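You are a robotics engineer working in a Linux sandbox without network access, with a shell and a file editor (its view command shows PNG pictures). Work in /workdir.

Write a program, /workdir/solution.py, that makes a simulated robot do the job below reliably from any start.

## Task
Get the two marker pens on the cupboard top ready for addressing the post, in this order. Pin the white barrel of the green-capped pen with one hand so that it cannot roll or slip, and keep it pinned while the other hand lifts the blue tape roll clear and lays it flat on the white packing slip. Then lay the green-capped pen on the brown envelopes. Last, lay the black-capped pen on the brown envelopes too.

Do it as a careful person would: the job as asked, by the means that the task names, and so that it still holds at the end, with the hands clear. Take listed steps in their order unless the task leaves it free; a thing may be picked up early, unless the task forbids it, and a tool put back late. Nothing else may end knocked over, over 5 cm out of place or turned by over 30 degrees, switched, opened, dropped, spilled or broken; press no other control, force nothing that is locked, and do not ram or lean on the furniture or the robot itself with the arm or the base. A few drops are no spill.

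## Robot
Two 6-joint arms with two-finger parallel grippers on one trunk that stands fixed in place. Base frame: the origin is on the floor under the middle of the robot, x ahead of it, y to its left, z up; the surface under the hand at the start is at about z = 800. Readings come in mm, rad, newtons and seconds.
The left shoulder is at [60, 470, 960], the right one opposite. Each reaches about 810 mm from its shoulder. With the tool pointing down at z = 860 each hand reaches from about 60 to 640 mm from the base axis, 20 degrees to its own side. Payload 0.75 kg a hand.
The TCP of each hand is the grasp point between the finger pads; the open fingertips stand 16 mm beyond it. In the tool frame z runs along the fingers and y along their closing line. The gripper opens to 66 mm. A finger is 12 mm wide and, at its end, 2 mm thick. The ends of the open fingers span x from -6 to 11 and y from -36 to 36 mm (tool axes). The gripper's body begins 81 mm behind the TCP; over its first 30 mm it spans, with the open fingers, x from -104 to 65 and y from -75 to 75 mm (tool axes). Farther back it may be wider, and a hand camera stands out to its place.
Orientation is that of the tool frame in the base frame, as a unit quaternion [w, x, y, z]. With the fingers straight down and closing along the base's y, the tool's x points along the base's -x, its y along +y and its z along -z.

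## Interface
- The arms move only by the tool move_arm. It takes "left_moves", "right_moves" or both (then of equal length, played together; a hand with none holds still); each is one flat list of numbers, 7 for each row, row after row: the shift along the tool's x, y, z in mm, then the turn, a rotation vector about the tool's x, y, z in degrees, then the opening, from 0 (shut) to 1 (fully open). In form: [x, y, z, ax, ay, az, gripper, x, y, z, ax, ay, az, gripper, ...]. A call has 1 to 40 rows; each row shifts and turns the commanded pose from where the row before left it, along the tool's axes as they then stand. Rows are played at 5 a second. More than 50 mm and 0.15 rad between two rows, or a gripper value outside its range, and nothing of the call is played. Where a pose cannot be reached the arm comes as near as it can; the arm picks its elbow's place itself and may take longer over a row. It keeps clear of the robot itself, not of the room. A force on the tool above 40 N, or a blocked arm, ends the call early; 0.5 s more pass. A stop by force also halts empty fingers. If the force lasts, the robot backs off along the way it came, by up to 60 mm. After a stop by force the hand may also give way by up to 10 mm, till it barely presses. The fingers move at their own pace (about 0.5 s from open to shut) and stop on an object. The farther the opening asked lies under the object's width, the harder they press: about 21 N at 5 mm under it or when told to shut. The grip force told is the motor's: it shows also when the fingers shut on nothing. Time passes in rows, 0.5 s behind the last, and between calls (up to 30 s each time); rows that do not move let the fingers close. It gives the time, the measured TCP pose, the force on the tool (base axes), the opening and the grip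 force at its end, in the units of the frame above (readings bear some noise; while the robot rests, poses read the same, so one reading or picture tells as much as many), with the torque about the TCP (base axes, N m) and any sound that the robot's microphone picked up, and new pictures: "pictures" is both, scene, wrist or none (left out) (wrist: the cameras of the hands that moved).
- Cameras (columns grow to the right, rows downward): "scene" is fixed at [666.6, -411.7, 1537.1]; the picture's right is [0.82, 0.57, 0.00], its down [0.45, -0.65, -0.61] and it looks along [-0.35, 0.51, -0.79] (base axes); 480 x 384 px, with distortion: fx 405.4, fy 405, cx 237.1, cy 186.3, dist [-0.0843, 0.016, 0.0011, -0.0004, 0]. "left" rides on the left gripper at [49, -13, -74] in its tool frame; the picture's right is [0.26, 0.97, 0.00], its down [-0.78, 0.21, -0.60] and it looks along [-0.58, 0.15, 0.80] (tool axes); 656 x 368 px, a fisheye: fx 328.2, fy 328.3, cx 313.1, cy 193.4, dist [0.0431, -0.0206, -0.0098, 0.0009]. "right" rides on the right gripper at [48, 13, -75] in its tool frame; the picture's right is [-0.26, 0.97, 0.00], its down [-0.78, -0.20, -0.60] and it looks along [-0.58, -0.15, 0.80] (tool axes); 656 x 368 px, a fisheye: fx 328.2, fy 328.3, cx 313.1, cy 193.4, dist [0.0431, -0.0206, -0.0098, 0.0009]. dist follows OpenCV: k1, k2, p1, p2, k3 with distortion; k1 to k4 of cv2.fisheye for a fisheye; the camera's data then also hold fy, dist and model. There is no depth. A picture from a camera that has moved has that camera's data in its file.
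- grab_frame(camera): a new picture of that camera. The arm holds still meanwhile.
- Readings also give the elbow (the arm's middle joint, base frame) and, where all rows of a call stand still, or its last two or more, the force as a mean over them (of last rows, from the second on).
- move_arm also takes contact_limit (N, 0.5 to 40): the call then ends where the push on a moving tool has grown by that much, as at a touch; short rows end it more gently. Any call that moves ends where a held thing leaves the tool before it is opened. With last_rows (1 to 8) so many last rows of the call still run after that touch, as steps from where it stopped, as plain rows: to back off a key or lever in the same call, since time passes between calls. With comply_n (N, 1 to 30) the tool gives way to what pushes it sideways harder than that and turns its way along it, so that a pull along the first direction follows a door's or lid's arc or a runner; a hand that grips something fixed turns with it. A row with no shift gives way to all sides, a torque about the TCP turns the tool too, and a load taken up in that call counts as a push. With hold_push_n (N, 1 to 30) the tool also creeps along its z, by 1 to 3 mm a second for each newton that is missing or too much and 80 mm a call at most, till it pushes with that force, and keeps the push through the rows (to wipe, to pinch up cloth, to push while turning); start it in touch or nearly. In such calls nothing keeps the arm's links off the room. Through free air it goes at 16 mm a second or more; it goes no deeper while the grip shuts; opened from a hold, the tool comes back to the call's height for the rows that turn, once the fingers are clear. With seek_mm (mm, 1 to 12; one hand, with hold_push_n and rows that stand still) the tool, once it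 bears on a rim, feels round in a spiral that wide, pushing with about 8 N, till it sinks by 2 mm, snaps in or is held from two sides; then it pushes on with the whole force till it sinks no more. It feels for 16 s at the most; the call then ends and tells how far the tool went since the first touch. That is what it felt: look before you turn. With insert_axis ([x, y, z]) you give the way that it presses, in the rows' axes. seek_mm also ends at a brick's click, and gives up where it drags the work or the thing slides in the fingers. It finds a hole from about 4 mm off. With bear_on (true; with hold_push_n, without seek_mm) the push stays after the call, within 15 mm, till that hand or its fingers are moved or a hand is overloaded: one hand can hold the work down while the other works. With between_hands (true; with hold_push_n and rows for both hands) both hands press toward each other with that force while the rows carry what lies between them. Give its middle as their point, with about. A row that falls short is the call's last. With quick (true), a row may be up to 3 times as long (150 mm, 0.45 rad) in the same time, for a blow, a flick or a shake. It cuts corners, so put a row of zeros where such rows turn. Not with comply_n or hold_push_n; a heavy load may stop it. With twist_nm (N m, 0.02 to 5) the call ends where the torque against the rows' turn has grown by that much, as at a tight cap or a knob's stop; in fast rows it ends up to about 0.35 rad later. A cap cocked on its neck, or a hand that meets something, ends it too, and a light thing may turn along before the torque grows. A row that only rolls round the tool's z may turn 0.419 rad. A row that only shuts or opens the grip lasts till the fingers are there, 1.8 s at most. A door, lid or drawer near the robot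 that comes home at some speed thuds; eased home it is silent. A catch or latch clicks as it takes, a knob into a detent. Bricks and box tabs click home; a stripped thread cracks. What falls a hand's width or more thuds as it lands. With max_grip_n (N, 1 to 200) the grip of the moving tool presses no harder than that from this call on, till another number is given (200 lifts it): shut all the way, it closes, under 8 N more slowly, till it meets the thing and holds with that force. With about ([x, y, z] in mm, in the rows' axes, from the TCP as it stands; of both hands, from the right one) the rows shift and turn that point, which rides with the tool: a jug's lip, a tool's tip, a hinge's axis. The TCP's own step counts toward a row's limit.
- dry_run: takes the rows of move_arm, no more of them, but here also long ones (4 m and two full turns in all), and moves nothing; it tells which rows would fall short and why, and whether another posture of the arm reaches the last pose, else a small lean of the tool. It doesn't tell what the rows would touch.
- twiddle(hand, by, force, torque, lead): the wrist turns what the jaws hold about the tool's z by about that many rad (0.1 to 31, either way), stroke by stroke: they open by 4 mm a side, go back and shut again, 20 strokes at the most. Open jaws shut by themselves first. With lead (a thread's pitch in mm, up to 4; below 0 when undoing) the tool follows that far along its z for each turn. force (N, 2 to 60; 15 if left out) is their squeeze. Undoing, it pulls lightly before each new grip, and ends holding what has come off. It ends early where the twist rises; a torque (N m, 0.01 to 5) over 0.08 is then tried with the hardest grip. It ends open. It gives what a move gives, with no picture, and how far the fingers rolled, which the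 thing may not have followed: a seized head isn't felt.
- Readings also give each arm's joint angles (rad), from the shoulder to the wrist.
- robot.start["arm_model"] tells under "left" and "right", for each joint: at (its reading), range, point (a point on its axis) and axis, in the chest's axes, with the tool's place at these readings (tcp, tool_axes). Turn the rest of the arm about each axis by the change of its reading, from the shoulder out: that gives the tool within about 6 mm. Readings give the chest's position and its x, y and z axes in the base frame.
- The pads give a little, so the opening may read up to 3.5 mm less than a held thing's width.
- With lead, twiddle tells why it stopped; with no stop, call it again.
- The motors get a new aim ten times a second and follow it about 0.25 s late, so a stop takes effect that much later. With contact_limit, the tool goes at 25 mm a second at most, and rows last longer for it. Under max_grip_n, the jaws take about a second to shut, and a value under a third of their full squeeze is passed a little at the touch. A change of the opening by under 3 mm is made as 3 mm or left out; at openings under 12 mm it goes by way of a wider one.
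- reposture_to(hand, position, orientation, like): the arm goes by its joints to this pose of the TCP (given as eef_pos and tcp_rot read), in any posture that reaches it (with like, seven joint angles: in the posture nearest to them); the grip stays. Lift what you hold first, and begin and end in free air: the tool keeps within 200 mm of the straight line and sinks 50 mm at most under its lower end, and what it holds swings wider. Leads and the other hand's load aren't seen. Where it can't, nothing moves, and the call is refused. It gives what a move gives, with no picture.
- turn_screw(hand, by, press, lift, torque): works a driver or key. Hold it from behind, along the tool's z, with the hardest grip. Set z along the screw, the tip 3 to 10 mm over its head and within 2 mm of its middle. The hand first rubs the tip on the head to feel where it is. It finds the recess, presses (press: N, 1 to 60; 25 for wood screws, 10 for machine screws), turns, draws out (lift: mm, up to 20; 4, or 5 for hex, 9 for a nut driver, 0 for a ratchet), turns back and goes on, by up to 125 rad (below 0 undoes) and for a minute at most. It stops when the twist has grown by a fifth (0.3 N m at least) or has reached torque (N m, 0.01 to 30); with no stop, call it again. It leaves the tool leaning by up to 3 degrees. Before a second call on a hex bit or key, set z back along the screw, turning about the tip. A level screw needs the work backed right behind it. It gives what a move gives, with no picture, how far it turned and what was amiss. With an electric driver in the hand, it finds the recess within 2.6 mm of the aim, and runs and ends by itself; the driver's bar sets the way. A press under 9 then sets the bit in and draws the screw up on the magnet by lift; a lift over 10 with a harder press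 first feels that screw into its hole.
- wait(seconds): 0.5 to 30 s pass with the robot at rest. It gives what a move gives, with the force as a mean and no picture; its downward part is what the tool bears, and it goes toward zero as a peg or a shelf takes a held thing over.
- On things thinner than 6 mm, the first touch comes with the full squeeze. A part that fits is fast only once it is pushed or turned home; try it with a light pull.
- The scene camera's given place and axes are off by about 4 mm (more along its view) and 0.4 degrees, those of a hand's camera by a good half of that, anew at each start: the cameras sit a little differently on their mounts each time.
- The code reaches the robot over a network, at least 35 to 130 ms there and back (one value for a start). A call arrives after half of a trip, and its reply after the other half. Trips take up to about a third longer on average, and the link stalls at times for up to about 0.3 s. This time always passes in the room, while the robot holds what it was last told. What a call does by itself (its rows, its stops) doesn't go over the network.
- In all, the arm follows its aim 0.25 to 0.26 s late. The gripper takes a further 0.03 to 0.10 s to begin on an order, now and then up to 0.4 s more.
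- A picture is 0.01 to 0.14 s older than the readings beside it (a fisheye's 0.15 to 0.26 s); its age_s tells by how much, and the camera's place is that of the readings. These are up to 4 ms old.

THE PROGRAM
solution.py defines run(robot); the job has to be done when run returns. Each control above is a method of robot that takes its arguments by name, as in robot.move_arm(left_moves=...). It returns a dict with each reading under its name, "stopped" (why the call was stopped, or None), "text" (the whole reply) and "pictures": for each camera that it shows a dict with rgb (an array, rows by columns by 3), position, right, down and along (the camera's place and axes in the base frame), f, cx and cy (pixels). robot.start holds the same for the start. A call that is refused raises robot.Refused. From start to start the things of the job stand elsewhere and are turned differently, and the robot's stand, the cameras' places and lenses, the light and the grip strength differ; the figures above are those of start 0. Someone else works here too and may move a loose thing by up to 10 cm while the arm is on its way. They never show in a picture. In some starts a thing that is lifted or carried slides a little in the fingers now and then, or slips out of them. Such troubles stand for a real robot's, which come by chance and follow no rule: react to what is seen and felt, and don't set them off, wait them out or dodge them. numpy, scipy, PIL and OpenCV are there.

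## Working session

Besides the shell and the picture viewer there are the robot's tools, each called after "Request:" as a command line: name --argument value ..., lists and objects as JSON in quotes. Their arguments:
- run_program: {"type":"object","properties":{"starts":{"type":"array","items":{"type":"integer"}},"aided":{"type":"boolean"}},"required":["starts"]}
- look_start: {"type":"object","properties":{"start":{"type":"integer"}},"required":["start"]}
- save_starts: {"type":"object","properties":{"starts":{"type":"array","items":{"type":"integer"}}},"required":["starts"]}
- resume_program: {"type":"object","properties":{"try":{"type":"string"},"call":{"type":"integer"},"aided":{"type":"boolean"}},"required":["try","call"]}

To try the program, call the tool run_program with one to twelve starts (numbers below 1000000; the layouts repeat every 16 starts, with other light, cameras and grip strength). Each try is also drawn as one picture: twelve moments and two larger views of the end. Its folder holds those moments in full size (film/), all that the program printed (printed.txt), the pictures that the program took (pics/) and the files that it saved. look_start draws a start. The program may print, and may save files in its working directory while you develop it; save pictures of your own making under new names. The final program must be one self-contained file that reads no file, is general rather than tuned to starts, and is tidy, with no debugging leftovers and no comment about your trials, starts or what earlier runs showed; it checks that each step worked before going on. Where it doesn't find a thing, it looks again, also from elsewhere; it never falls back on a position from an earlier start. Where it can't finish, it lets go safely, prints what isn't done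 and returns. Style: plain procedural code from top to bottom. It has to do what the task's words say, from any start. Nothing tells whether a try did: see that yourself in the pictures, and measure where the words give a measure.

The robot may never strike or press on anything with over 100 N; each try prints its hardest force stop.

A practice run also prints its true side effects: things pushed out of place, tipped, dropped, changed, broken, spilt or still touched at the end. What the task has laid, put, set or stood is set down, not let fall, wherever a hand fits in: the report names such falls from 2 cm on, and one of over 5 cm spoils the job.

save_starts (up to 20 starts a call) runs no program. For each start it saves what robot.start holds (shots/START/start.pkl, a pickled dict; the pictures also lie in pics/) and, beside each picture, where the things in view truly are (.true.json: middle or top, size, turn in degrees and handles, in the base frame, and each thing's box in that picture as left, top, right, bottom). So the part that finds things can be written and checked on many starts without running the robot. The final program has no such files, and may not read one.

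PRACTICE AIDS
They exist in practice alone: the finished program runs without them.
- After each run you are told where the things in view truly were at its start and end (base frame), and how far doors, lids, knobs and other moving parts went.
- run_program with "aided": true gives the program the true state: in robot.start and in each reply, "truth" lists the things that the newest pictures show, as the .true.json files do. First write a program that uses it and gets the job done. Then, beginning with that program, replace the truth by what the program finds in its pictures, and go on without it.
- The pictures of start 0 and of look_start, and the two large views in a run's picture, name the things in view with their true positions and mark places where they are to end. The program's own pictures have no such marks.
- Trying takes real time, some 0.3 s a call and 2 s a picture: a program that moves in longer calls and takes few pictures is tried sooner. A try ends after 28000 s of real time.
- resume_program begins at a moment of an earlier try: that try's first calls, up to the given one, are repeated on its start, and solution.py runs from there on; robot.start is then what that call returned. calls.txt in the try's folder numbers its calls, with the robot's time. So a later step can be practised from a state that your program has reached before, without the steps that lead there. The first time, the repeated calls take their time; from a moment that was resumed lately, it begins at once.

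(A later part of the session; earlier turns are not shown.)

```bash
cd /workdir && wc -l dev/sol.py dev/fake.py
```

```text
  878 dev/sol.py
   78 dev/fake.py
  956 total
```

```bash
cd /workdir && sed -n 1,380p dev/sol.py
```

```text
"""Pins the green-capped pen, lays the tape roll on the packing slip, then lays both pens on the envelopes.

Lengths are in mm and angles in rad, in the base frame. A tool pose is a point p and a matrix R of its axes.
The scene camera tells roughly where a thing is. A hand's camera guides the last stretch, since it shares the
errors of the hand's readings, and heights are found by touch.
"""
import itertools
from types import SimpleNamespace

import cv2
import numpy as np
from scipy.optimize import minimize
from scipy.spatial.transform import Rotation

UP = np.array([0., 0., 1.])

# The cupboard top and the things. A pen's own x runs from its plug to its cap.
TOP = 800.
WORKSPACE = np.array([[300., -460.], [800., 600.]])
PENS = ('green', 'black')
LABEL = {'green': 'green-capped pen', 'black': 'black-capped pen', 'tape': 'tape roll',
         'slip': 'packing slip', 'envelopes': 'bundle of envelopes'}
PEN_HALF, PEN_RADIUS, CAP_FROM, PLUG_TO = 67.5, 9., 19., -60.
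TAPE_OUTER, TAPE_BLUE, TAPE_INNER = 56., 41., 38.
HEIGHT = {'green': 18., 'black': 18., 'tape': 25., 'slip': 0., 'envelopes': 14.}
OUTLINE = {'green': (58.5, 0., 9.), 'black': (58.5, 0., 9.), 'tape': (0., 0., TAPE_OUTER),
           'slip': (52.5, 74., 0.), 'envelopes': (112., 57., 0.)}  # half length, half width, rounding

# Seeing.
CELL = 2.  # of the top views
LIFTS = (-8., 4., 16.)  # heights at which a thing is sought in a hand's pictures, as the hand's own is uncertain
SURE = {'green': 0.66, 'black': 0.64, 'tape': 0.5, 'slip': 0.42, 'envelopes': 0.5}  # least score of a find

# The robot.
SHOULDER = {'left': np.array([60., 470., 960.]), 'right': np.array([60., -470., 960.])}
OTHER = {'left': 'right', 'right': 'left'}
UPPER_ARM, FOREARM, WRIST_TO_TCP = 306., 300., 200.
EASY_REACH, FULL_REACH = 587., 596.  # from shoulder to wrist
TIPS = np.array([2.5, 0., 16.])  # between the fingertips, in the tool frame
SIGHT = {'left': np.array([-0.45, 0.13, 0.88]), 'right': np.array([-0.45, -0.13, 0.88])}  # from camera to tips
OPEN, AROUND, RELEASE = 66., 46., 39.

# Handling.
BITE = 6.5  # how far the fingertips reach below the middle of what they grip
NEAR, CARRY, TRAVEL = 30., 46., 160.
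ATTEMPTS = 8


class Unfinished(Exception):
    """A step cannot be done; the message says why."""


# ---------------------------------------------------------------- geometry

def turn(axis, angle=1.):
    return cv2.Rodrigues(np.asarray(axis, float) * angle)[0]


def level(angle):
    return np.array([np.cos(angle), np.sin(angle), 0.])


def bearing(vector):
    return np.arctan2(vector[1], vector[0])


def wrap(angle):
    return (angle + np.pi) % (2 * np.pi) - np.pi


def apart(a, b):
    return np.hypot(a[0] - b[0], a[1] - b[1])


def place(centre, yaw=0., **more):
    return SimpleNamespace(**{'centre': np.array(centre, float), 'yaw': yaw, 'lean': np.eye(3), **more})


def outside(name, thing, points):
    """How far points lie outside a thing's outline, seen from above (negative inside)."""
    length, width, rounding = OUTLINE[name]
    beyond = abs((points - thing.centre) @ turn(UP, thing.yaw))[..., :2] - (length, width)
    return np.linalg.norm(np.maximum(beyond, 0), axis=-1) + np.minimum(beyond.max(-1), 0) - rounding


def pen_axis(pen):
    return pen.centre + np.outer(np.linspace(-PEN_HALF, PEN_HALF, 9), level(pen.yaw))


def change(name, before, after):
    """How far a thing has shifted and turned between two sightings, as a length."""
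    period = 2 * np.pi if name in PENS else np.pi
    turned = abs((after.yaw - before.yaw + period / 2) % period - period / 2)
    return apart(before.centre, after.centre) + (0 if name in ('tape', 'slip') else PEN_HALF * turned)


# ---------------------------------------------------------------- pictures

def project(picture, points):
    """The pixels at which points appear."""
    axes = np.array([picture['right'], picture['down'], picture['along']])
    x, y, z = np.moveaxis((points - picture['position']) @ axes.T, -1, 0)
    k = picture['dist']
    off_axis = np.hypot(x, y) + 1e-9
    angle = np.arctan2(off_axis, z)
    if picture['model'] == 'fisheye':
        angle = np.minimum(angle, 1.3)
        radius = angle * np.polyval([k[3], k[2], k[1], k[0], 1], angle ** 2)
    else:
        slope = np.tan(np.minimum(angle, 0.9))
        radius = slope * np.polyval([k[4], k[1], k[0], 1], slope ** 2)
    return np.stack([picture['cx'] + picture['f'] * radius * x / off_axis,
                     picture['cy'] + picture['fy'] * radius * y / off_axis], -1).astype(np.float32)


def soft(value, width):
    return np.clip(value / width, -1, 1).astype(np.float32)


def disc(radius):
    return cv2.getStructuringElement(cv2.MORPH_ELLIPSE, (2 * radius + 1, 2 * radius + 1))


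def patches(mask, least_area, margin):
    """The large connected patches of a mask, widened by a margin."""
    _, labels, stats, _ = cv2.connectedComponentsWithStats(mask.astype(np.uint8))
    large = mask & (stats[labels, cv2.CC_STAT_AREA] > least_area)
    return cv2.dilate(large.astype(np.uint8), disc(margin)) > 0


def colours(picture, name):
    """Maps from -1 to 1 of the colours in a picture, and 'clear': 0 where something may hide the named thing."""
    rgb = cv2.GaussianBlur(picture['rgb'].astype(np.float32), (0, 0), 0.6) + 4
    light = rgb.mean(2)
    grey = rgb.min(2) > 0.7 * rgb.max(2)
    rgb /= np.median(rgb[grey & (light > np.percentile(light[grey], 70))], axis=0)
    light = rgb.mean(2)
    r, g, b = np.moveaxis(np.log(rgb), -1, 0)
    tint = np.ptp([r, g, b], axis=0)
    maps = {'green': soft(np.minimum(g - r, g - b) - 0.11, 0.07),
            'blue': soft(np.minimum(b - r - 0.28, b - g - 0.12), 0.1),
            'brown': soft(np.minimum.reduce([r - b - 0.27, 0.85 - r + b, 2 * (r - g) - 0.1]), 0.1),
            'black': np.minimum(soft(0.46 - light, 0.14), soft(0.22 - tint, 0.06)),
            'white': np.minimum(soft(light - 0.46, 0.14), soft(0.15 - tint, 0.06)),
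            'tone': np.log(light)}
    scale = min(2.3, picture['f'] / abs(picture['position'][2] - TOP))
    dark = cv2.morphologyEx((maps['black'] > 0.3).astype(np.uint8), cv2.MORPH_OPEN, disc(1)) > 0
    hidden = patches(dark, 2200 * scale ** 2, 2)
    if name != 'tape':
        hidden |= patches(maps['blue'] > 0, 600 * scale ** 2, int(4 * scale) + 1)
    maps['clear'] = (~hidden).astype(np.float32)
    return maps


def pattern(name, u, v):
    """What a thing looks like from above: (colour, weight, region) in its own coordinates u and v."""
    def box(u0, u1, v0, v1):
        return (u0 <= u) & (u <= u1) & (v0 <= v) & (v <= v1)

    def band(inner, outer):
        beyond = np.maximum(abs(u) - OUTLINE[name][0], abs(v) - OUTLINE[name][1])
        return (inner <= beyond) & (beyond <= outer)

    if name == 'tape':
        r = np.hypot(u, v)
        return [('blue', 0.6, (r > TAPE_BLUE + 2) & (r < TAPE_OUTER - 2)),
                ('blue', -0.25, (r > 25) & (r < TAPE_INNER)), ('blue', -0.15, (r > 66) & (r < 85))]
    if name == 'envelopes':
        return [('brown', 0.25, band(-60, -10)), ('brown', 0.4, band(-10, 0)), ('brown', -0.35, band(0, 12))]
    if name == 'slip':
        heading = box(-43, 43, 58, 66) | box(-43, 43, 41, 47)
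        return [('tone', 0.35, band(-6, 0)), ('tone', -0.4, band(0, 7)), ('tone', -0.25, heading)]
    return [(name, 0.4, box(CAP_FROM + 1, PEN_HALF - 1, -7, 7)), (name, 0.2, box(-PEN_HALF, PLUG_TO, -6, 6)),
            ('white', 0.15, box(PLUG_TO + 4, CAP_FROM - 6, -6, 6)),
            (name, -0.25, box(-85, 85, -22, 22) & ~box(-74, 74, -13, 13))]


def top_view(picture, maps, name, points):
    """The colour maps laid on a level grid of points; 0 wherever they tell nothing about the named thing."""
    pixels = project(picture, points)
    view = {key: cv2.remap(value, pixels, None, cv2.INTER_LINEAR) for key, value in maps.items()}
    clear = view['clear']
    if name == 'green':
        green = cv2.morphologyEx((view['green'] > 0).astype(np.uint8), cv2.MORPH_CLOSE, disc(3)) > 0
        clear = clear * ~patches(green, 2600 / CELL ** 2, 2)
    if name == 'slip':
        clear = clear * (view['white'] > 0)
        around = cv2.GaussianBlur(view['tone'] * clear, (0, 0), 4) / (cv2.GaussianBlur(clear, (0, 0), 4) + 1e-3)
        view['tone'] = soft(view['tone'] - around, 0.025)
    return {key: value * clear for key, value in view.items()}


def search(picture, name, near=None, radius=170., lifts=(0.,), yaws=None):
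    """The best match of a thing's pattern in a picture, with its score (1 at most).

    It is sought within a radius of a point or else anywhere, raised off the top by each of the lifts.
    """
    maps = colours(picture, name)
    half = 126. if name == 'envelopes' else 96.
    low, high = WORKSPACE if near is None else (near[:2] - radius, near[:2] + radius)
    x, y = np.meshgrid(*[np.arange(a - half, b + half, CELL) for a, b in zip(low, high)], indexing='ij')
    allowed = (x > WORKSPACE[0, 0]) & (x < WORKSPACE[1, 0]) & (y > WORKSPACE[0, 1]) & (y < WORKSPACE[1, 1])
    if near is not None:
        allowed &= np.hypot(x - near[0], y - near[1]) < radius
    face = TOP + (PEN_RADIUS if name in PENS else HEIGHT[name])
    views = [top_view(picture, maps, name, np.dstack([x, y, np.full_like(x, face + lift)])) for lift in lifts]
    dx, dy = np.meshgrid(*[np.arange(-half, half + 1, CELL)] * 2, indexing='ij')
    if yaws is None:
        yaws = np.radians(np.arange(0, {'tape': 1, 'envelopes': 180}.get(name, 360), 4))
    best = place(UP, score=-1.)
    for yaw in yaws:
        kernels = {}
        c, s = np.cos(yaw), np.sin(yaw)
        for colour, weight, region in pattern(name, c * dx + s * dy, c * dy - s * dx):
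            kernels[colour] = kernels.get(colour, 0) + np.float32(weight * region / region.sum())
        for lift, view in zip(lifts, views):
            score = sum(cv2.filter2D(view[colour], -1, kernel) for colour, kernel in kernels.items())
            score[~allowed] = -1
            at = np.unravel_index(score.argmax(), score.shape)
            if score[at] > best.score:
                best = place([x[at], y[at], TOP + lift + HEIGHT[name] / 2], yaw, score=float(score[at]))
    return best


def solids(name):
    """The convex parts of a pen or the tape as points in its own frame, each with the weight of its colour."""
    around = np.linspace(0, 2 * np.pi, 36, endpoint=False)

    def rod(radius, *ends):
        return np.array([[radius * np.cos(a), radius * np.sin(a), end] for end in ends for a in around])

    if name == 'tape':
        half = HEIGHT[name] / 2
        return [(1, rod(TAPE_OUTER, -half, half)), (0, rod(TAPE_BLUE, half))]
    return [(1, rod(PEN_RADIUS - 0.5, CAP_FROM, PEN_HALF)[:, ::-1]),
            (0, rod(PEN_RADIUS - 1, PLUG_TO, CAP_FROM)[:, ::-1]),
            (2, rod(PEN_RADIUS - 1, -PEN_HALF, PLUG_TO)[:, ::-1])]


def fit(picture, name, guess):
    """Shifts and turns a pen or the tape till it covers its colour in a close picture.

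    The result's 'agreement' runs up to 1 when all that shows of it has the right colour.
    """
    maps = colours(picture, name)
    colour = maps['blue' if name == 'tape' else name] * maps['clear']
    sight = guess.centre - picture['position']
    distance = np.linalg.norm(sight)
    area = (4000 if name == 'tape' else 1100) * (picture['f'] / distance) ** 2
    parts = solids(name)

    def moved(q):
        centre = guess.centre + 4 * np.array([q[0], q[1], 0]) + 8 * q[2] * sight / distance
        if name == 'tape':
            return place(centre, lean=turn([q[3], q[4], 0], 0.08))
        return place(centre, guess.yaw + 0.05 * q[3])

    def drawn(thing):
        axes = thing.lean @ turn(UP, thing.yaw)
        placed = [(weight, thing.centre + points @ axes.T) for weight, points in parts]
        canvas = np.zeros(colour.shape, np.float32)
        for weight, points in sorted(placed, key=lambda part: -np.linalg.norm(part[1].mean(0) - picture['position'])):
            outline = np.round(16 * cv2.convexHull(project(picture, points))).astype(np.int32)
            cv2.fillConvexPoly(canvas, outline, weight, shift=4)
        return canvas

    def misfit(q):
        return 0.003 * q @ q - np.vdot(drawn(moved(q)), colour) / area

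    q = np.zeros(5)
    for size in (1.5, 0.5):
        options = {'initial_simplex': q + size * np.eye(6, 5), 'xatol': 0.05, 'fatol': 1e-3, 'maxfev': 300}
        q = minimize(misfit, q, method='Nelder-Mead', options=options).x
    thing = moved(q)
    canvas = drawn(thing)
    thing.agreement = np.vdot(canvas, colour) / (np.vdot(canvas, maps['clear']) + 0.05 * area)
    return thing


# ---------------------------------------------------------------- the arms

def tool_axes(heading, pitch=0., roll=0.):
    """Fingers down with the camera's side toward the heading; a positive pitch leans the wrist away from it."""
    return turn(UP, heading) @ turn([1, 0, 0], roll) @ turn([0, 1, 0], -pitch) * [1, -1, -1]


def posture(hand, p, R):
    """The arm at a tool pose: its stretch and azimuth, and the wrist's swivel, bend and twist."""
    arm = p - WRIST_TO_TCP * R[:, 2] - SHOULDER[hand]
    stretch, azimuth = np.linalg.norm(arm), bearing(arm)
    droop = np.arccos(min(1., (stretch ** 2 + FOREARM ** 2 - UPPER_ARM ** 2) / (2 * stretch * FOREARM)))
    rise = np.arcsin(arm[2] / stretch) - droop
    forearm = level(azimuth) * np.cos(rise) + UP * np.sin(rise)
    hinge = np.cross(forearm, R[:, 2])
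    return SimpleNamespace(stretch=stretch, azimuth=azimuth, bend=np.arccos(np.clip(forearm @ R[:, 2], -1, 1)),
                           swivel=np.arctan2(hinge[2] / np.cos(rise), hinge @ level(azimuth + np.pi / 2)),
                           twist=np.arctan2(hinge @ R[:, 0], hinge @ R[:, 1]))


def tool_angles(hand, p, R):
    """Heading, pitch and roll, the heading counted so that turning between two of them stays in the wrist's range."""
    heading, roll, pitch = Rotation.from_matrix(R * [1, -1, -1]).as_euler('ZXY')
    arm = posture(hand, p, R)
    about = arm.azimuth - arm.twist + np.pi
    return np.array([about + wrap(heading - about), -pitch, roll])


def within_reach(hand, p, R):
    """The point p, drawn in toward the shoulder as far as the arm needs."""
    arm = p - WRIST_TO_TCP * R[:, 2] - SHOULDER[hand]
    excess = np.hypot(arm[0], arm[1]) - np.sqrt(FULL_REACH ** 2 - arm[2] ** 2)
    return p - max(0., excess) * level(bearing(arm))


def pose(bot, hand):
    w, x, y, z = bot.last[hand + '_tcp_rot']
    return np.array(bot.last[hand + '_eef_pos'], float), Rotation.from_quat([x, y, z, w]).as_matrix()


def holding(bot, hand):
    return bot.opening[hand] == 0 and 9 < bot.last[hand + '_width'] < 24


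def play(bot, hand, rows, **options):
    """Plays rows of six numbers with the hand's present opening; False if they were stopped."""
    for first in range(0, len(rows), 40):
        moves = [float(value) for row in rows[first:first + 40] for value in (*row, bot.opening[hand] / OPEN)]
        bot.last = bot.robot.move_arm(**{hand + '_moves': moves}, **options)
        if bot.last['stopped']:
            return False
    return True


def grip(bot, hand, opening):
    bot.opening[hand] = opening
    play(bot, hand, np.zeros((4, 6)))


def glide(bot, hand, p, R, step=25.):
    """One move from where the tool is read to a pose; the soft joints leave it somewhat short."""
    p0, R0 = here, axes = pose(bot, hand)
    angles0, angles1 = tool_angles(hand, p0, R0), tool_angles(hand, p, R)
    count = 1 + int(max(np.linalg.norm(p - p0) / step, abs(angles1 - angles0).sum() / 0.11))
    rows = []
    for share in np.arange(1, count + 1) / count:
        next_axes = tool_axes(*(angles0 + share * (angles1 - angles0)))
        shift = within_reach(hand, p0 + share * (p - p0), next_axes) - here
        shift *= min(1., 48 / (np.linalg.norm(shift) + 1e-9))
        rows.append([*axes.T @ shift, *Rotation.from_matrix(axes.T @ next_axes).as_rotvec(degrees=True)])
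        here, axes = here + shift, next_axes
    return play(bot, hand, rows)


def go(bot, hand, p, R, tolerance=5., step=25.):
    """Glides to a pose till the readings are there."""
    p = within_reach(hand, p, R)
    for _ in range(4):
        glide(bot, hand, p, R, step)
        if np.linalg.norm(pose(bot, hand)[0] - p) < tolerance:
            break
    if np.linalg.norm(pose(bot, hand)[0] - p) > tolerance + 30:
        raise Unfinished(f'the {hand} arm is blocked')


def creep(bot, hand, p, R):
    """Goes straight up or down to a pose in short steps, keeping to the line; False if something is in the way."""
    sense = np.sign(p[2] - pose(bot, hand)[0][2])
    for _ in range(30):
        here = pose(bot, hand)[0]
        way = sense * (p[2] - here[2])
        if way < (1 if sense < 0 else 4):
            return True
        shift = (p - here) * [1, 1, 0] + sense * min(10., 0.6 * way + 1) * UP
        if sense < 0 and way < 10:
            # Drawing in reverses the shoulder, whose friction then lets the tool sag.
            outward = level(posture(hand, here, R).azimuth)
            shift -= min(0., shift @ outward + 0.7) * outward
        if not glide(bot, hand, here + shift, R, 6.) or (sense < 0 and bot.last[hand + '_contact_force'][2] > 18):
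            return False
    return False
```

```bash
cd /workdir && sed -n 380,900p dev/sol.py
```

```text
    return False


def press_down(bot, hand, force, **options):
    """Lets the tool sink till it bears on something with a light force, and tells its height there."""
    for _ in range(4):
        before, R = pose(bot, hand)
        play(bot, hand, np.zeros((20, 6)), hold_push_n=force, insert_axis=(R.T @ -UP).tolist(), **options)
        if before[2] - pose(bot, hand)[0][2] < 1:
            break
    return pose(bot, hand)[0][2]


def travel(bot, hand, p, R):
    """Takes the empty hand to a pose. On a long way it draws back and turns upright, high over the near edge."""
    bot.opening[hand] = OPEN
    here, axes = pose(bot, hand)
    if here[2] < TOP + 80:
        go(bot, hand, here + (TOP + 95 - here[2]) * UP, axes, 15., 15.)
    angles = tool_angles(hand, here, axes), tool_angles(hand, p, R)
    if apart(here, p) > 150 or abs(angles[1][0] - angles[0][0]) > 0.5:
        for point, (heading, _, _) in zip((here, p), angles):
            high = np.array([min(point[0], 420.), point[1], max(point[2], TOP + TRAVEL)])
            go(bot, hand, high, tool_axes(heading), 35., 35.)
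    go(bot, hand, p, R, 8.)


def park(bot, hand):
    spot = np.array([230., 200. * np.sign(SHOULDER[hand][1]), 1020.])
    if np.linalg.norm(pose(bot, hand)[0] - spot) > 30:
        travel(bot, hand, spot, tool_axes(np.pi))


# ---------------------------------------------------------------- finding things

def snap(bot, camera):
    return bot.robot.grab_frame(camera=camera)['pictures'][camera]


def on_envelopes(bot, point):
    return 'envelopes' in bot.known and outside('envelopes', bot.known['envelopes'], point) < 0


def note(bot, name, thing):
    """Keeps a sighting. Only the tape's height is taken from pictures; the rest lie on the top or the envelopes."""
    if name != 'tape':
        raised = name in PENS and on_envelopes(bot, thing.centre)
        thing.centre[2] = TOP + HEIGHT[name] / 2 + raised * HEIGHT['envelopes']
    bot.known[name] = thing


def spot_in(bot, picture, name, near, radius=170., least=None):
    """Searches a picture and keeps what it finds; False if the match is poor."""
    close = picture['model'] == 'fisheye'
    found = search(picture, name, near, radius, LIFTS if close else (5. if name == 'tape' else 0.,))
    if found.score < (least or SURE[name]):
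        return False
    note(bot, name, fit(picture, name, found) if close and name not in ('slip', 'envelopes') else found)
    return True


def find(bot, name, near=None, radius=220.):
    """Finds a thing anew: with the scene camera, else from above with the free hands, nearest places first."""
    doubted = bot.known.pop(name, None)
    hands = [hand for hand in OTHER if hand != bot.pinning]
    for hand in hands:
        park(bot, hand)
    if spot_in(bot, snap(bot, 'scene'), name, near, radius):
        if doubted is None or change(name, doubted, bot.known[name]) > 25:
            return
    points = [np.array([x, y, TOP]) for x in (440., 610.) for y in np.arange(-300., 451., 125.)]
    points = sorted(points + ([] if near is None else [near]),
                    key=lambda point: apart(point, [600., 0.] if near is None else near))
    for number, point in enumerate(points):
        hand = min(hands, key=lambda side: apart(point, SHOULDER[side]))
        if bot.pinning and apart(point, pose(bot, bot.pinning)[0]) < 130:
            continue
        if OTHER[hand] in hands:
            park(bot, OTHER[hand])
        R = tool_axes(bearing(SHOULDER[hand] - point), -np.clip((point[0] - 400) / 550, 0, 0.45))
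        travel(bot, hand, point - R @ (200 * SIGHT[hand] + [35., 0., 0.]), R)
        for camera in (hand, 'scene'):
            wide = near is None or number > 3
            if spot_in(bot, snap(bot, camera), name, None if wide else near, radius, SURE[name] + 0.06 * wide):
                return
    bot.known.pop(name, None)
    raise Unfinished(f'the {LABEL[name]} is not to be found')


def view(bot, hand, name, R):
    """Looks at a thing from close by with the tool turned as given. Gives the picture, or None if it is not there."""
    centre = bot.known[name].centre
    p = centre - R @ (TIPS + (120 * SIGHT[hand] - [25., 0., 0.] if name == 'envelopes' else 100 * SIGHT[hand]))
    travel(bot, hand, p + max(0., TOP + 85 - p[2]) * UP, R)
    picture = snap(bot, hand)
    if spot_in(bot, picture, name, centre):
        return picture
    find(bot, name, centre)
    return None


def confirm(bot, hand, name):
    """Corrects the place of a pen or the tape from just above it, where only part of it shows."""
    expected = bot.known[name]
    picture = snap(bot, hand)
    lift = expected.centre[2] - TOP - HEIGHT[name] / 2
    guess = search(picture, name, expected.centre, 22., lift + np.array([-10., 0., 10.]), [expected.yaw])
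    found = fit(picture, name, guess)
    if found.agreement < 0.4 or change(name, expected, found) > 28:
        return False
    note(bot, name, found)
    return True


def resight(bot, picture, name):
    """Corrects the place of the slip or the envelopes from a hand's picture in which they are largely covered."""
    expected = bot.known[name]
    same = search(picture, name, expected.centre, 22., LIFTS, expected.yaw + np.radians([-4, 0, 4]))
    moved = search(picture, name, expected.centre, 130., LIFTS)
    found = moved if moved.score > same.score + 0.07 else same
    if found.score < 0.12:
        return False
    note(bot, name, found)
    return True


# ---------------------------------------------------------------- planning

def tool_pose(thing, hold, skew=0., roll=0.):
    """The tool's pose for gripping a thing.

    A hold says how far from its centre the thing is gripped, how the tool is turned to it and the tool's pitch.
    The skew turns the gripped point round the tape; a pen gripped askew swivels into line.
    """
    R = tool_axes(thing.yaw + skew + hold.turn, hold.pitch, roll)
    tips = R @ TIPS
    height = -BITE - tips[2] + 5.5 * abs(R[2, 0]) + 12 * abs(R[2, 1])
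    shift = height * UP - (tips - R[:, 2] * (tips[2] + height) / R[2, 2]) * [1, 1, 0]
    point = hold.offset * level(thing.yaw + (0 if hold.swivels else skew))
    return thing.centre + thing.lean @ (point + shift), thing.lean @ R


def holds(name):
    """The ways to hold a pen or the tape, each with a cost."""
    if name == 'tape':
        return [(abs(pitch) / 8, SimpleNamespace(offset=(TAPE_OUTER + TAPE_INNER) / 2, turn=side,
                                                 pitch=np.radians(pitch), swivels=False))
                for side in (np.pi / 2, -np.pi / 2) for pitch in range(-30, 31, 10)]
    return [(abs(pitch - 8) / 25 + max(0, abs(pitch) - 28) / 8 + abs(offset) / 20,
             SimpleNamespace(offset=offset, turn=side, pitch=np.radians(pitch), swivels=True))
            for side in (0., np.pi) for pitch in (-46, -39, -30, -20, -10, 0, 10, 20, 29, 36)
            for offset in (0., -15., 15., -30., 30., -45., 45., -55., 55.)]


def slants(name):
    """The skews and rolls with which a pen or the tape may be gripped, each with a cost."""
    if name == 'tape':
        return [(0., (np.radians(skew), 0.)) for skew in range(0, 360, 15)]
    return [((skew / 16) ** 2 + (roll / 7) ** 2, (np.radians(skew), np.radians(roll)))
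            for skew in range(-40, 41, 10) for roll in range(-12, 13, 6)]


def hand_points(p, R):
    """Points on the outside of a hand: fingertips, fingers, camera, body and the box behind it."""
    half = np.array([[2.5, AROUND / 2 + 2, 16], [-10, 35, -15], [15, 35, -15], [65, 25, -72],
                     [30, 75, -81], [-30, 75, -81], [-115, 32, -85], [-115, 32, -150]])
    return p + np.vstack([half, half * [1, -1, 1]]) @ R.T


def awkwardness(bot, hand, name, thing, p, R):
    """The cost of a tool pose at a thing: infinite out of reach, and rising near the arm's limits and other things."""
    arm = posture(hand, p + 20 * UP, R)
    if arm.stretch > EASY_REACH or abs(arm.twist) > 2.75 or arm.bend < 0.4 or abs(arm.swivel) > 1.45:
        return np.inf
    points = hand_points(p, R)
    overhang = points[:, 0].max() - max(590., p[0] + 40)  # toward whatever stands at the back of the top
    cost = max(0., arm.stretch - 550) / 30 + 2 * max(0., abs(arm.twist) - 2.3) + max(0., overhang) / 12
    for other, neighbour in bot.known.items():
        top = neighbour.centre[2] + HEIGHT[other] / 2 + (12 if other == 'tape' else 0)
        if other != name and top > thing.centre[2] - 4:
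            room = np.maximum(outside(other, neighbour, points), points[:, 2] - top).min()
            cost += max(0., 14 - room) / 3
    if bot.pinning:
        theirs = hand_points(*pose(bot, bot.pinning))
        cost += max(0., 110 - np.linalg.norm(points[:, None] - theirs, axis=2).min()) / 12
    return cost


def cheapest(options, extra_cost):
    """Of (cost, option) pairs, the one with the least sum of its cost and its extra cost."""
    best = (np.inf, None)
    for cost, option in sorted(options, key=lambda pair: pair[0]):
        if cost >= best[0]:
            break
        best = min(best, (cost + extra_cost(option), option), key=lambda pair: pair[0])
    return best


def best_pick(bot, hand, name, hold):
    thing = bot.known[name]
    return cheapest(slants(name), lambda slant: awkwardness(bot, hand, name, thing, *tool_pose(thing, hold, *slant)))


def best_lay(bot, hand, name, hold, spots, start):
    """The best of the spots for laying a thing that is held so, coming from the tool pose start."""
    heading = tool_angles(hand, *start)[0]

    def lay_cost(spot):
        p, R = tool_pose(spot, hold)
        cost = awkwardness(bot, hand, name, spot, p, R)
        return cost if cost == np.inf else cost + 0.6 * abs(tool_angles(hand, p, R)[0] - heading)

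    return cheapest(spots, lay_cost)


def plan_move(bot, hand, name, spots):
    """The best way for a hand to take a thing to one of the spots, with its cost."""
    def planned(hold):
        cost, slant = best_pick(bot, hand, name, hold)
        if slant is None:
            return np.inf, None
        lay_cost, spot = best_lay(bot, hand, name, hold, spots, tool_pose(bot.known[name], hold, *slant))
        return cost + lay_cost, SimpleNamespace(hand=hand, hold=hold, slant=slant, spot=spot)

    cost, hold = cheapest(holds(name), lambda option: planned(option)[0])
    return cost, hold and planned(hold)[1]


def spots_on_slip(bot):
    centre = bot.known['slip'].centre + HEIGHT['tape'] / 2 * UP
    return [(0., place(centre, np.radians(yaw))) for yaw in range(0, 360, 15)]


def spots_on_envelopes(bot, name):
    """Places for a pen that are well inside the envelopes' edges and leave room for the other pen."""
    envelopes = bot.known['envelopes']
    other = next(pen for pen in PENS if pen != name)
    taken = other in bot.known and on_envelopes(bot, bot.known[other].centre)
    spots = []
    for u, v, skew, flip in itertools.product((0, -16, 16, -32, 32), (-30, -24, -16, 16, 24, 30),
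                                              range(-24, 25, 8), (0, 180)):
        centre = envelopes.centre + turn(UP, envelopes.yaw) @ [u, v, HEIGHT['envelopes'] / 2 + PEN_RADIUS]
        spot = place(centre, envelopes.yaw + np.radians(skew + flip))
        margin = -outside('envelopes', envelopes, pen_axis(spot)).max()
        room = outside(other, bot.known[other], pen_axis(spot)).min() if taken else 2 * abs(v) - PEN_RADIUS
        if margin > 6 and room > 20:
            spots.append((max(0, 33 - margin) / 6 + max(0, 38 - room) / 4 + abs(u) / 40, spot))
    return spots


def spots_between(bot, name, hand):
    """Free places near where the green-capped pen first lay, from which the given hand can take a pen easily."""
    plain = [(cost, hold) for cost, hold in holds(name) if hold.offset == 0 and abs(hold.pitch) < 0.55]
    spots = []
    for dx, dy, yaw in itertools.product((0, 35, 70, 105), range(-140, 141, 35), range(0, 360, 20)):
        spot = place(bot.first_place + [dx, dy, 0], np.radians(yaw))
        if all(outside(other, thing, pen_axis(spot)).min() > 30 for other, thing in bot.known.items() if other != name):
            cost, _ = cheapest(plain, lambda hold: awkwardness(bot, hand, name, spot, *tool_pose(spot, hold)))
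            spots.append((cost, spot))
    return spots


# ---------------------------------------------------------------- handling

def let_go(bot, hand):
    """Eases the push, opens the fingers a little and draws them up and away."""
    p, R = pose(bot, hand)
    glide(bot, hand, p + 6 * UP, R)
    grip(bot, hand, RELEASE)
    creep(bot, hand, p + NEAR * UP, R)


def take(bot, name, plan, gap=PEN_RADIUS - BITE):
    """Comes down on a thing and shuts the fingers on it; False if that failed or the thing lies otherwise."""
    hand, expected = plan.hand, bot.known[name]
    if view(bot, hand, name, tool_pose(expected, plan.hold, *plan.slant)[1]) is None:
        return False
    p, R = tool_pose(bot.known[name], plan.hold, *plan.slant)
    if change(name, expected, bot.known[name]) > 30 or posture(hand, p, R).stretch > FULL_REACH:
        return False
    go(bot, hand, p + (NEAR + 20) * UP, R, 12., 15.)
    creep(bot, hand, p + NEAR * UP, R)
    if not confirm(bot, hand, name):
        return False
    p, R = tool_pose(bot.known[name], plan.hold, *plan.slant)
    bot.opening[hand] = AROUND + 25 * abs(np.sin(plan.slant[0])) * plan.hold.swivels
    creep(bot, hand, p + (NEAR - 12) * UP, R)
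    if name in PENS:
        floor = press_down(bot, hand, 2)
        if floor > p[2] + 13:
            return False
        p[2] = floor + gap
        creep(bot, hand, p + 16 * UP, R)
    creep(bot, hand, p, R)
    if pose(bot, hand)[0][2] < p[2] + 5:
        grip(bot, hand, 0)
    if holding(bot, hand):
        return True
    let_go(bot, hand)
    return False


def carry(bot, hand, p, R):
    """Carries a thing level to a pose, turning it in mid-way; False if it has slipped out."""
    start, axes = pose(bot, hand)
    for share, turned in ((0.2, axes), (0.7, R), (1., R), (1., R)):
        aim = start + share * (p - start)
        aim[2] = max(p[2], pose(bot, hand)[0][2])
        glide(bot, hand, aim, turned, 15.)
        if not holding(bot, hand):
            return False
    if apart(pose(bot, hand)[0], p) > 40:
        raise Unfinished(f'the {hand} arm is blocked')
    return True


def look_ahead(bot, hand, name):
    """With a thing in the hand, looks once more at where it is to go, and tells by how much that has changed."""
    expected = bot.known[name]
    if not (name == 'envelopes' and resight(bot, snap(bot, hand), name)):
        spot_in(bot, snap(bot, 'scene'), name, expected.centre, 130.)
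        if change(name, expected, bot.known[name]) < 45:
            bot.known[name] = expected
    return change(name, expected, bot.known[name])


def bring(bot, name, plan, destination=None, spots=None):
    """Lifts a gripped thing, carries it to its spot and sets it down by touch; False if it slipped out on the way."""
    hand, spot = plan.hand, plan.spot
    p, R = pose(bot, hand)
    height = p[2] + CARRY - (bot.known[name].centre[2] - TOP - HEIGHT[name] / 2) * (name in PENS)
    creep(bot, hand, np.array([p[0], p[1], height]), R)
    p, R = tool_pose(spot, plan.hold)
    held = holding(bot, hand) and carry(bot, hand, np.array([p[0], p[1], height]), R)
    if held and destination and look_ahead(bot, hand, destination) > 5:
        spot = best_lay(bot, hand, name, plan.hold, spots(), pose(bot, hand))[1] or bot.known[name]
        p, R = tool_pose(spot, plan.hold, *(plan.slant if spot is bot.known[name] else ()))
        held = carry(bot, hand, np.array([p[0], p[1], height]), R)
    if held:
        creep(bot, hand, p + 14 * UP, R)
        held = holding(bot, hand)
    if not held:
        print(f'The {LABEL[name]} slipped out of the fingers.')
        lost_at = pose(bot, hand)[0]
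        del bot.known[name]
        find(bot, name, lost_at * [1, 1, 0] + TOP * UP)
        return False
    press_down(bot, hand, 2)
    let_go(bot, hand)
    note(bot, name, place(spot.centre, 0. if name == 'tape' else spot.yaw))
    return True


# ---------------------------------------------------------------- the job

def nearer_hand(bot, name):
    return min(OTHER, key=lambda hand: apart(bot.known[name].centre, SHOULDER[hand]))


def survey(bot):
    for name in ('tape', 'envelopes', 'slip', 'black'):
        find(bot, name)
    find(bot, 'green', bot.known['tape'].centre, 130.)


def pin_green_pen(bot):
    """Grips the bare part of the barrel and presses it on the top, the wrist leaning away from the tape."""
    hand = OTHER[nearer_hand(bot, 'slip')]
    options = [(abs(pitch - 15) / 20 + abs(offset + 36) / 8,
                SimpleNamespace(offset=offset, turn=0., pitch=np.radians(pitch), swivels=True))
               for pitch in range(5, 36, 5) for offset in (-44., -36., -28., -20.)]
    for _ in range(ATTEMPTS):
        pen = bot.known['green']
        _, hold = cheapest(options, lambda option: awkwardness(bot, hand, 'green', pen, *tool_pose(pen, option)))
        if hold is None:
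            find(bot, 'green', pen.centre)
            continue
        park(bot, OTHER[hand])
        if take(bot, 'green', SimpleNamespace(hand=hand, hold=hold, slant=(0., 0.)), gap=4.):
            press_down(bot, hand, 4, bear_on=True)
            if holding(bot, hand):
                bot.pinning, bot.first_place = hand, bot.known['green'].centre.copy()
                return
            let_go(bot, hand)
    raise Unfinished('the barrel could not be gripped')


def lay_tape(bot):
    hand = OTHER[bot.pinning]
    for _ in range(ATTEMPTS):
        _, plan = plan_move(bot, hand, 'tape', spots_on_slip(bot))
        if plan is None:
            raise Unfinished('the tape roll or the packing slip is out of reach')
        if view(bot, hand, 'slip', tool_pose(plan.spot, plan.hold)[1]) is None:
            continue
        _, plan = plan_move(bot, hand, 'tape', spots_on_slip(bot))
        if plan is None or not take(bot, 'tape', plan):
            continue
        if not holding(bot, bot.pinning):
            raise Unfinished('the green-capped pen has come loose')
        if not bring(bot, 'tape', plan, 'slip', lambda: spots_on_slip(bot)):
            continue
        picture = view(bot, hand, 'tape', pose(bot, hand)[1])
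        if picture is None:
            continue
        if not resight(bot, picture, 'slip'):
            find(bot, 'slip', bot.known['slip'].centre)
        tape = bot.known['tape']
        if apart(tape.centre, bot.known['slip'].centre) < 18 and tape.lean[2, 2] > np.cos(0.17):
            park(bot, hand)
            return
    raise Unfinished('it could not be set down flat in the middle of the slip')


def unpin(bot):
    let_go(bot, bot.pinning)
    bot.pinning = None


def rests_on_envelopes(bot, name):
    """Whether a pen lies well inside the envelopes' edges and not across the other pen."""
    pen, other = bot.known[name], next(pen for pen in PENS if pen != name)
    beyond = outside('envelopes', bot.known['envelopes'], pen_axis(pen))
    return beyond.max() < 8 and beyond[4] < -15 and outside(other, bot.known[other], pen_axis(pen)).min() > 2


def lay_pen(bot, name):
    """Lays a pen on the envelopes, by way of a place on the top if no hand can do it in one go."""
    for _ in range(ATTEMPTS):
        hand = nearer_hand(bot, 'envelopes')
        cost, plan = plan_move(bot, hand, name, spots_on_envelopes(bot, name))
        if cost > 7:
            spots = spots_between(bot, name, hand)
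            relay_cost, relay = min((plan_move(bot, side, name, spots) for side in OTHER), key=lambda pair: pair[0])
            if relay_cost + 2 < cost:
                park(bot, OTHER[relay.hand])
                if take(bot, name, relay):
                    bring(bot, name, relay)
                continue
        if plan is None:
            raise Unfinished('it is out of reach')
        park(bot, OTHER[hand])
        if not check_envelopes(bot, hand, tool_pose(plan.spot, plan.hold)[1]):
            continue
        _, plan = plan_move(bot, hand, name, spots_on_envelopes(bot, name))
        if plan is None or not take(bot, name, plan):
            continue
        if not bring(bot, name, plan, 'envelopes', lambda: spots_on_envelopes(bot, name)):
            continue
        if check_envelopes(bot, hand, pose(bot, hand)[1], name) and rests_on_envelopes(bot, name):
            return
    raise Unfinished('it could not be set down on the envelopes')


def check_envelopes(bot, hand, R, just_laid=None):
    """Looks at the envelopes and at the pens that should lie on them; False if one of these had to be sought."""
    pens = [name for name in PENS if name == just_laid or on_envelopes(bot, bot.known[name].centre)]
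    picture = view(bot, hand, 'envelopes', R)
    if picture is None:
        return False
    missing = [name for name in pens if not spot_in(bot, picture, name, bot.known[name].centre, 120., 0.55)]
    for name in missing:
        find(bot, name, bot.known[name].centre)
    return not missing


def withdraw(bot):
    """Sets down whatever a hand still holds and takes both hands away."""
    for hand in OTHER:
        try:
            if holding(bot, hand):
                press_down(bot, hand, 2)
                let_go(bot, hand)
            park(bot, hand)
        except (Unfinished, bot.robot.Refused) as trouble:
            print(f'The {hand} hand could not be taken away: {trouble}')


def run(robot):
    bot = SimpleNamespace(robot=robot, last=robot.start, opening={'left': OPEN, 'right': OPEN},
                          known={}, pinning=None, first_place=None)
    to_do = ['pin the green-capped pen', 'lay the tape roll on the packing slip',
             'lay the green-capped pen on the envelopes', 'lay the black-capped pen on the envelopes']
    try:
        survey(bot)
        pin_green_pen(bot)
        print('Done:', to_do.pop(0))
        lay_tape(bot)
        unpin(bot)
        print('Done:', to_do.pop(0))
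        for name in PENS:
            lay_pen(bot, name)
            print('Done:', to_do.pop(0))
        if not rests_on_envelopes(bot, 'green'):
            to_do.append('put the green-capped pen back on the envelopes')
            lay_pen(bot, 'green')
    except (Unfinished, robot.Refused) as trouble:
        print(f'Not done: {"; ".join(to_do)}. Reason: {trouble}.')
    withdraw(bot)
```

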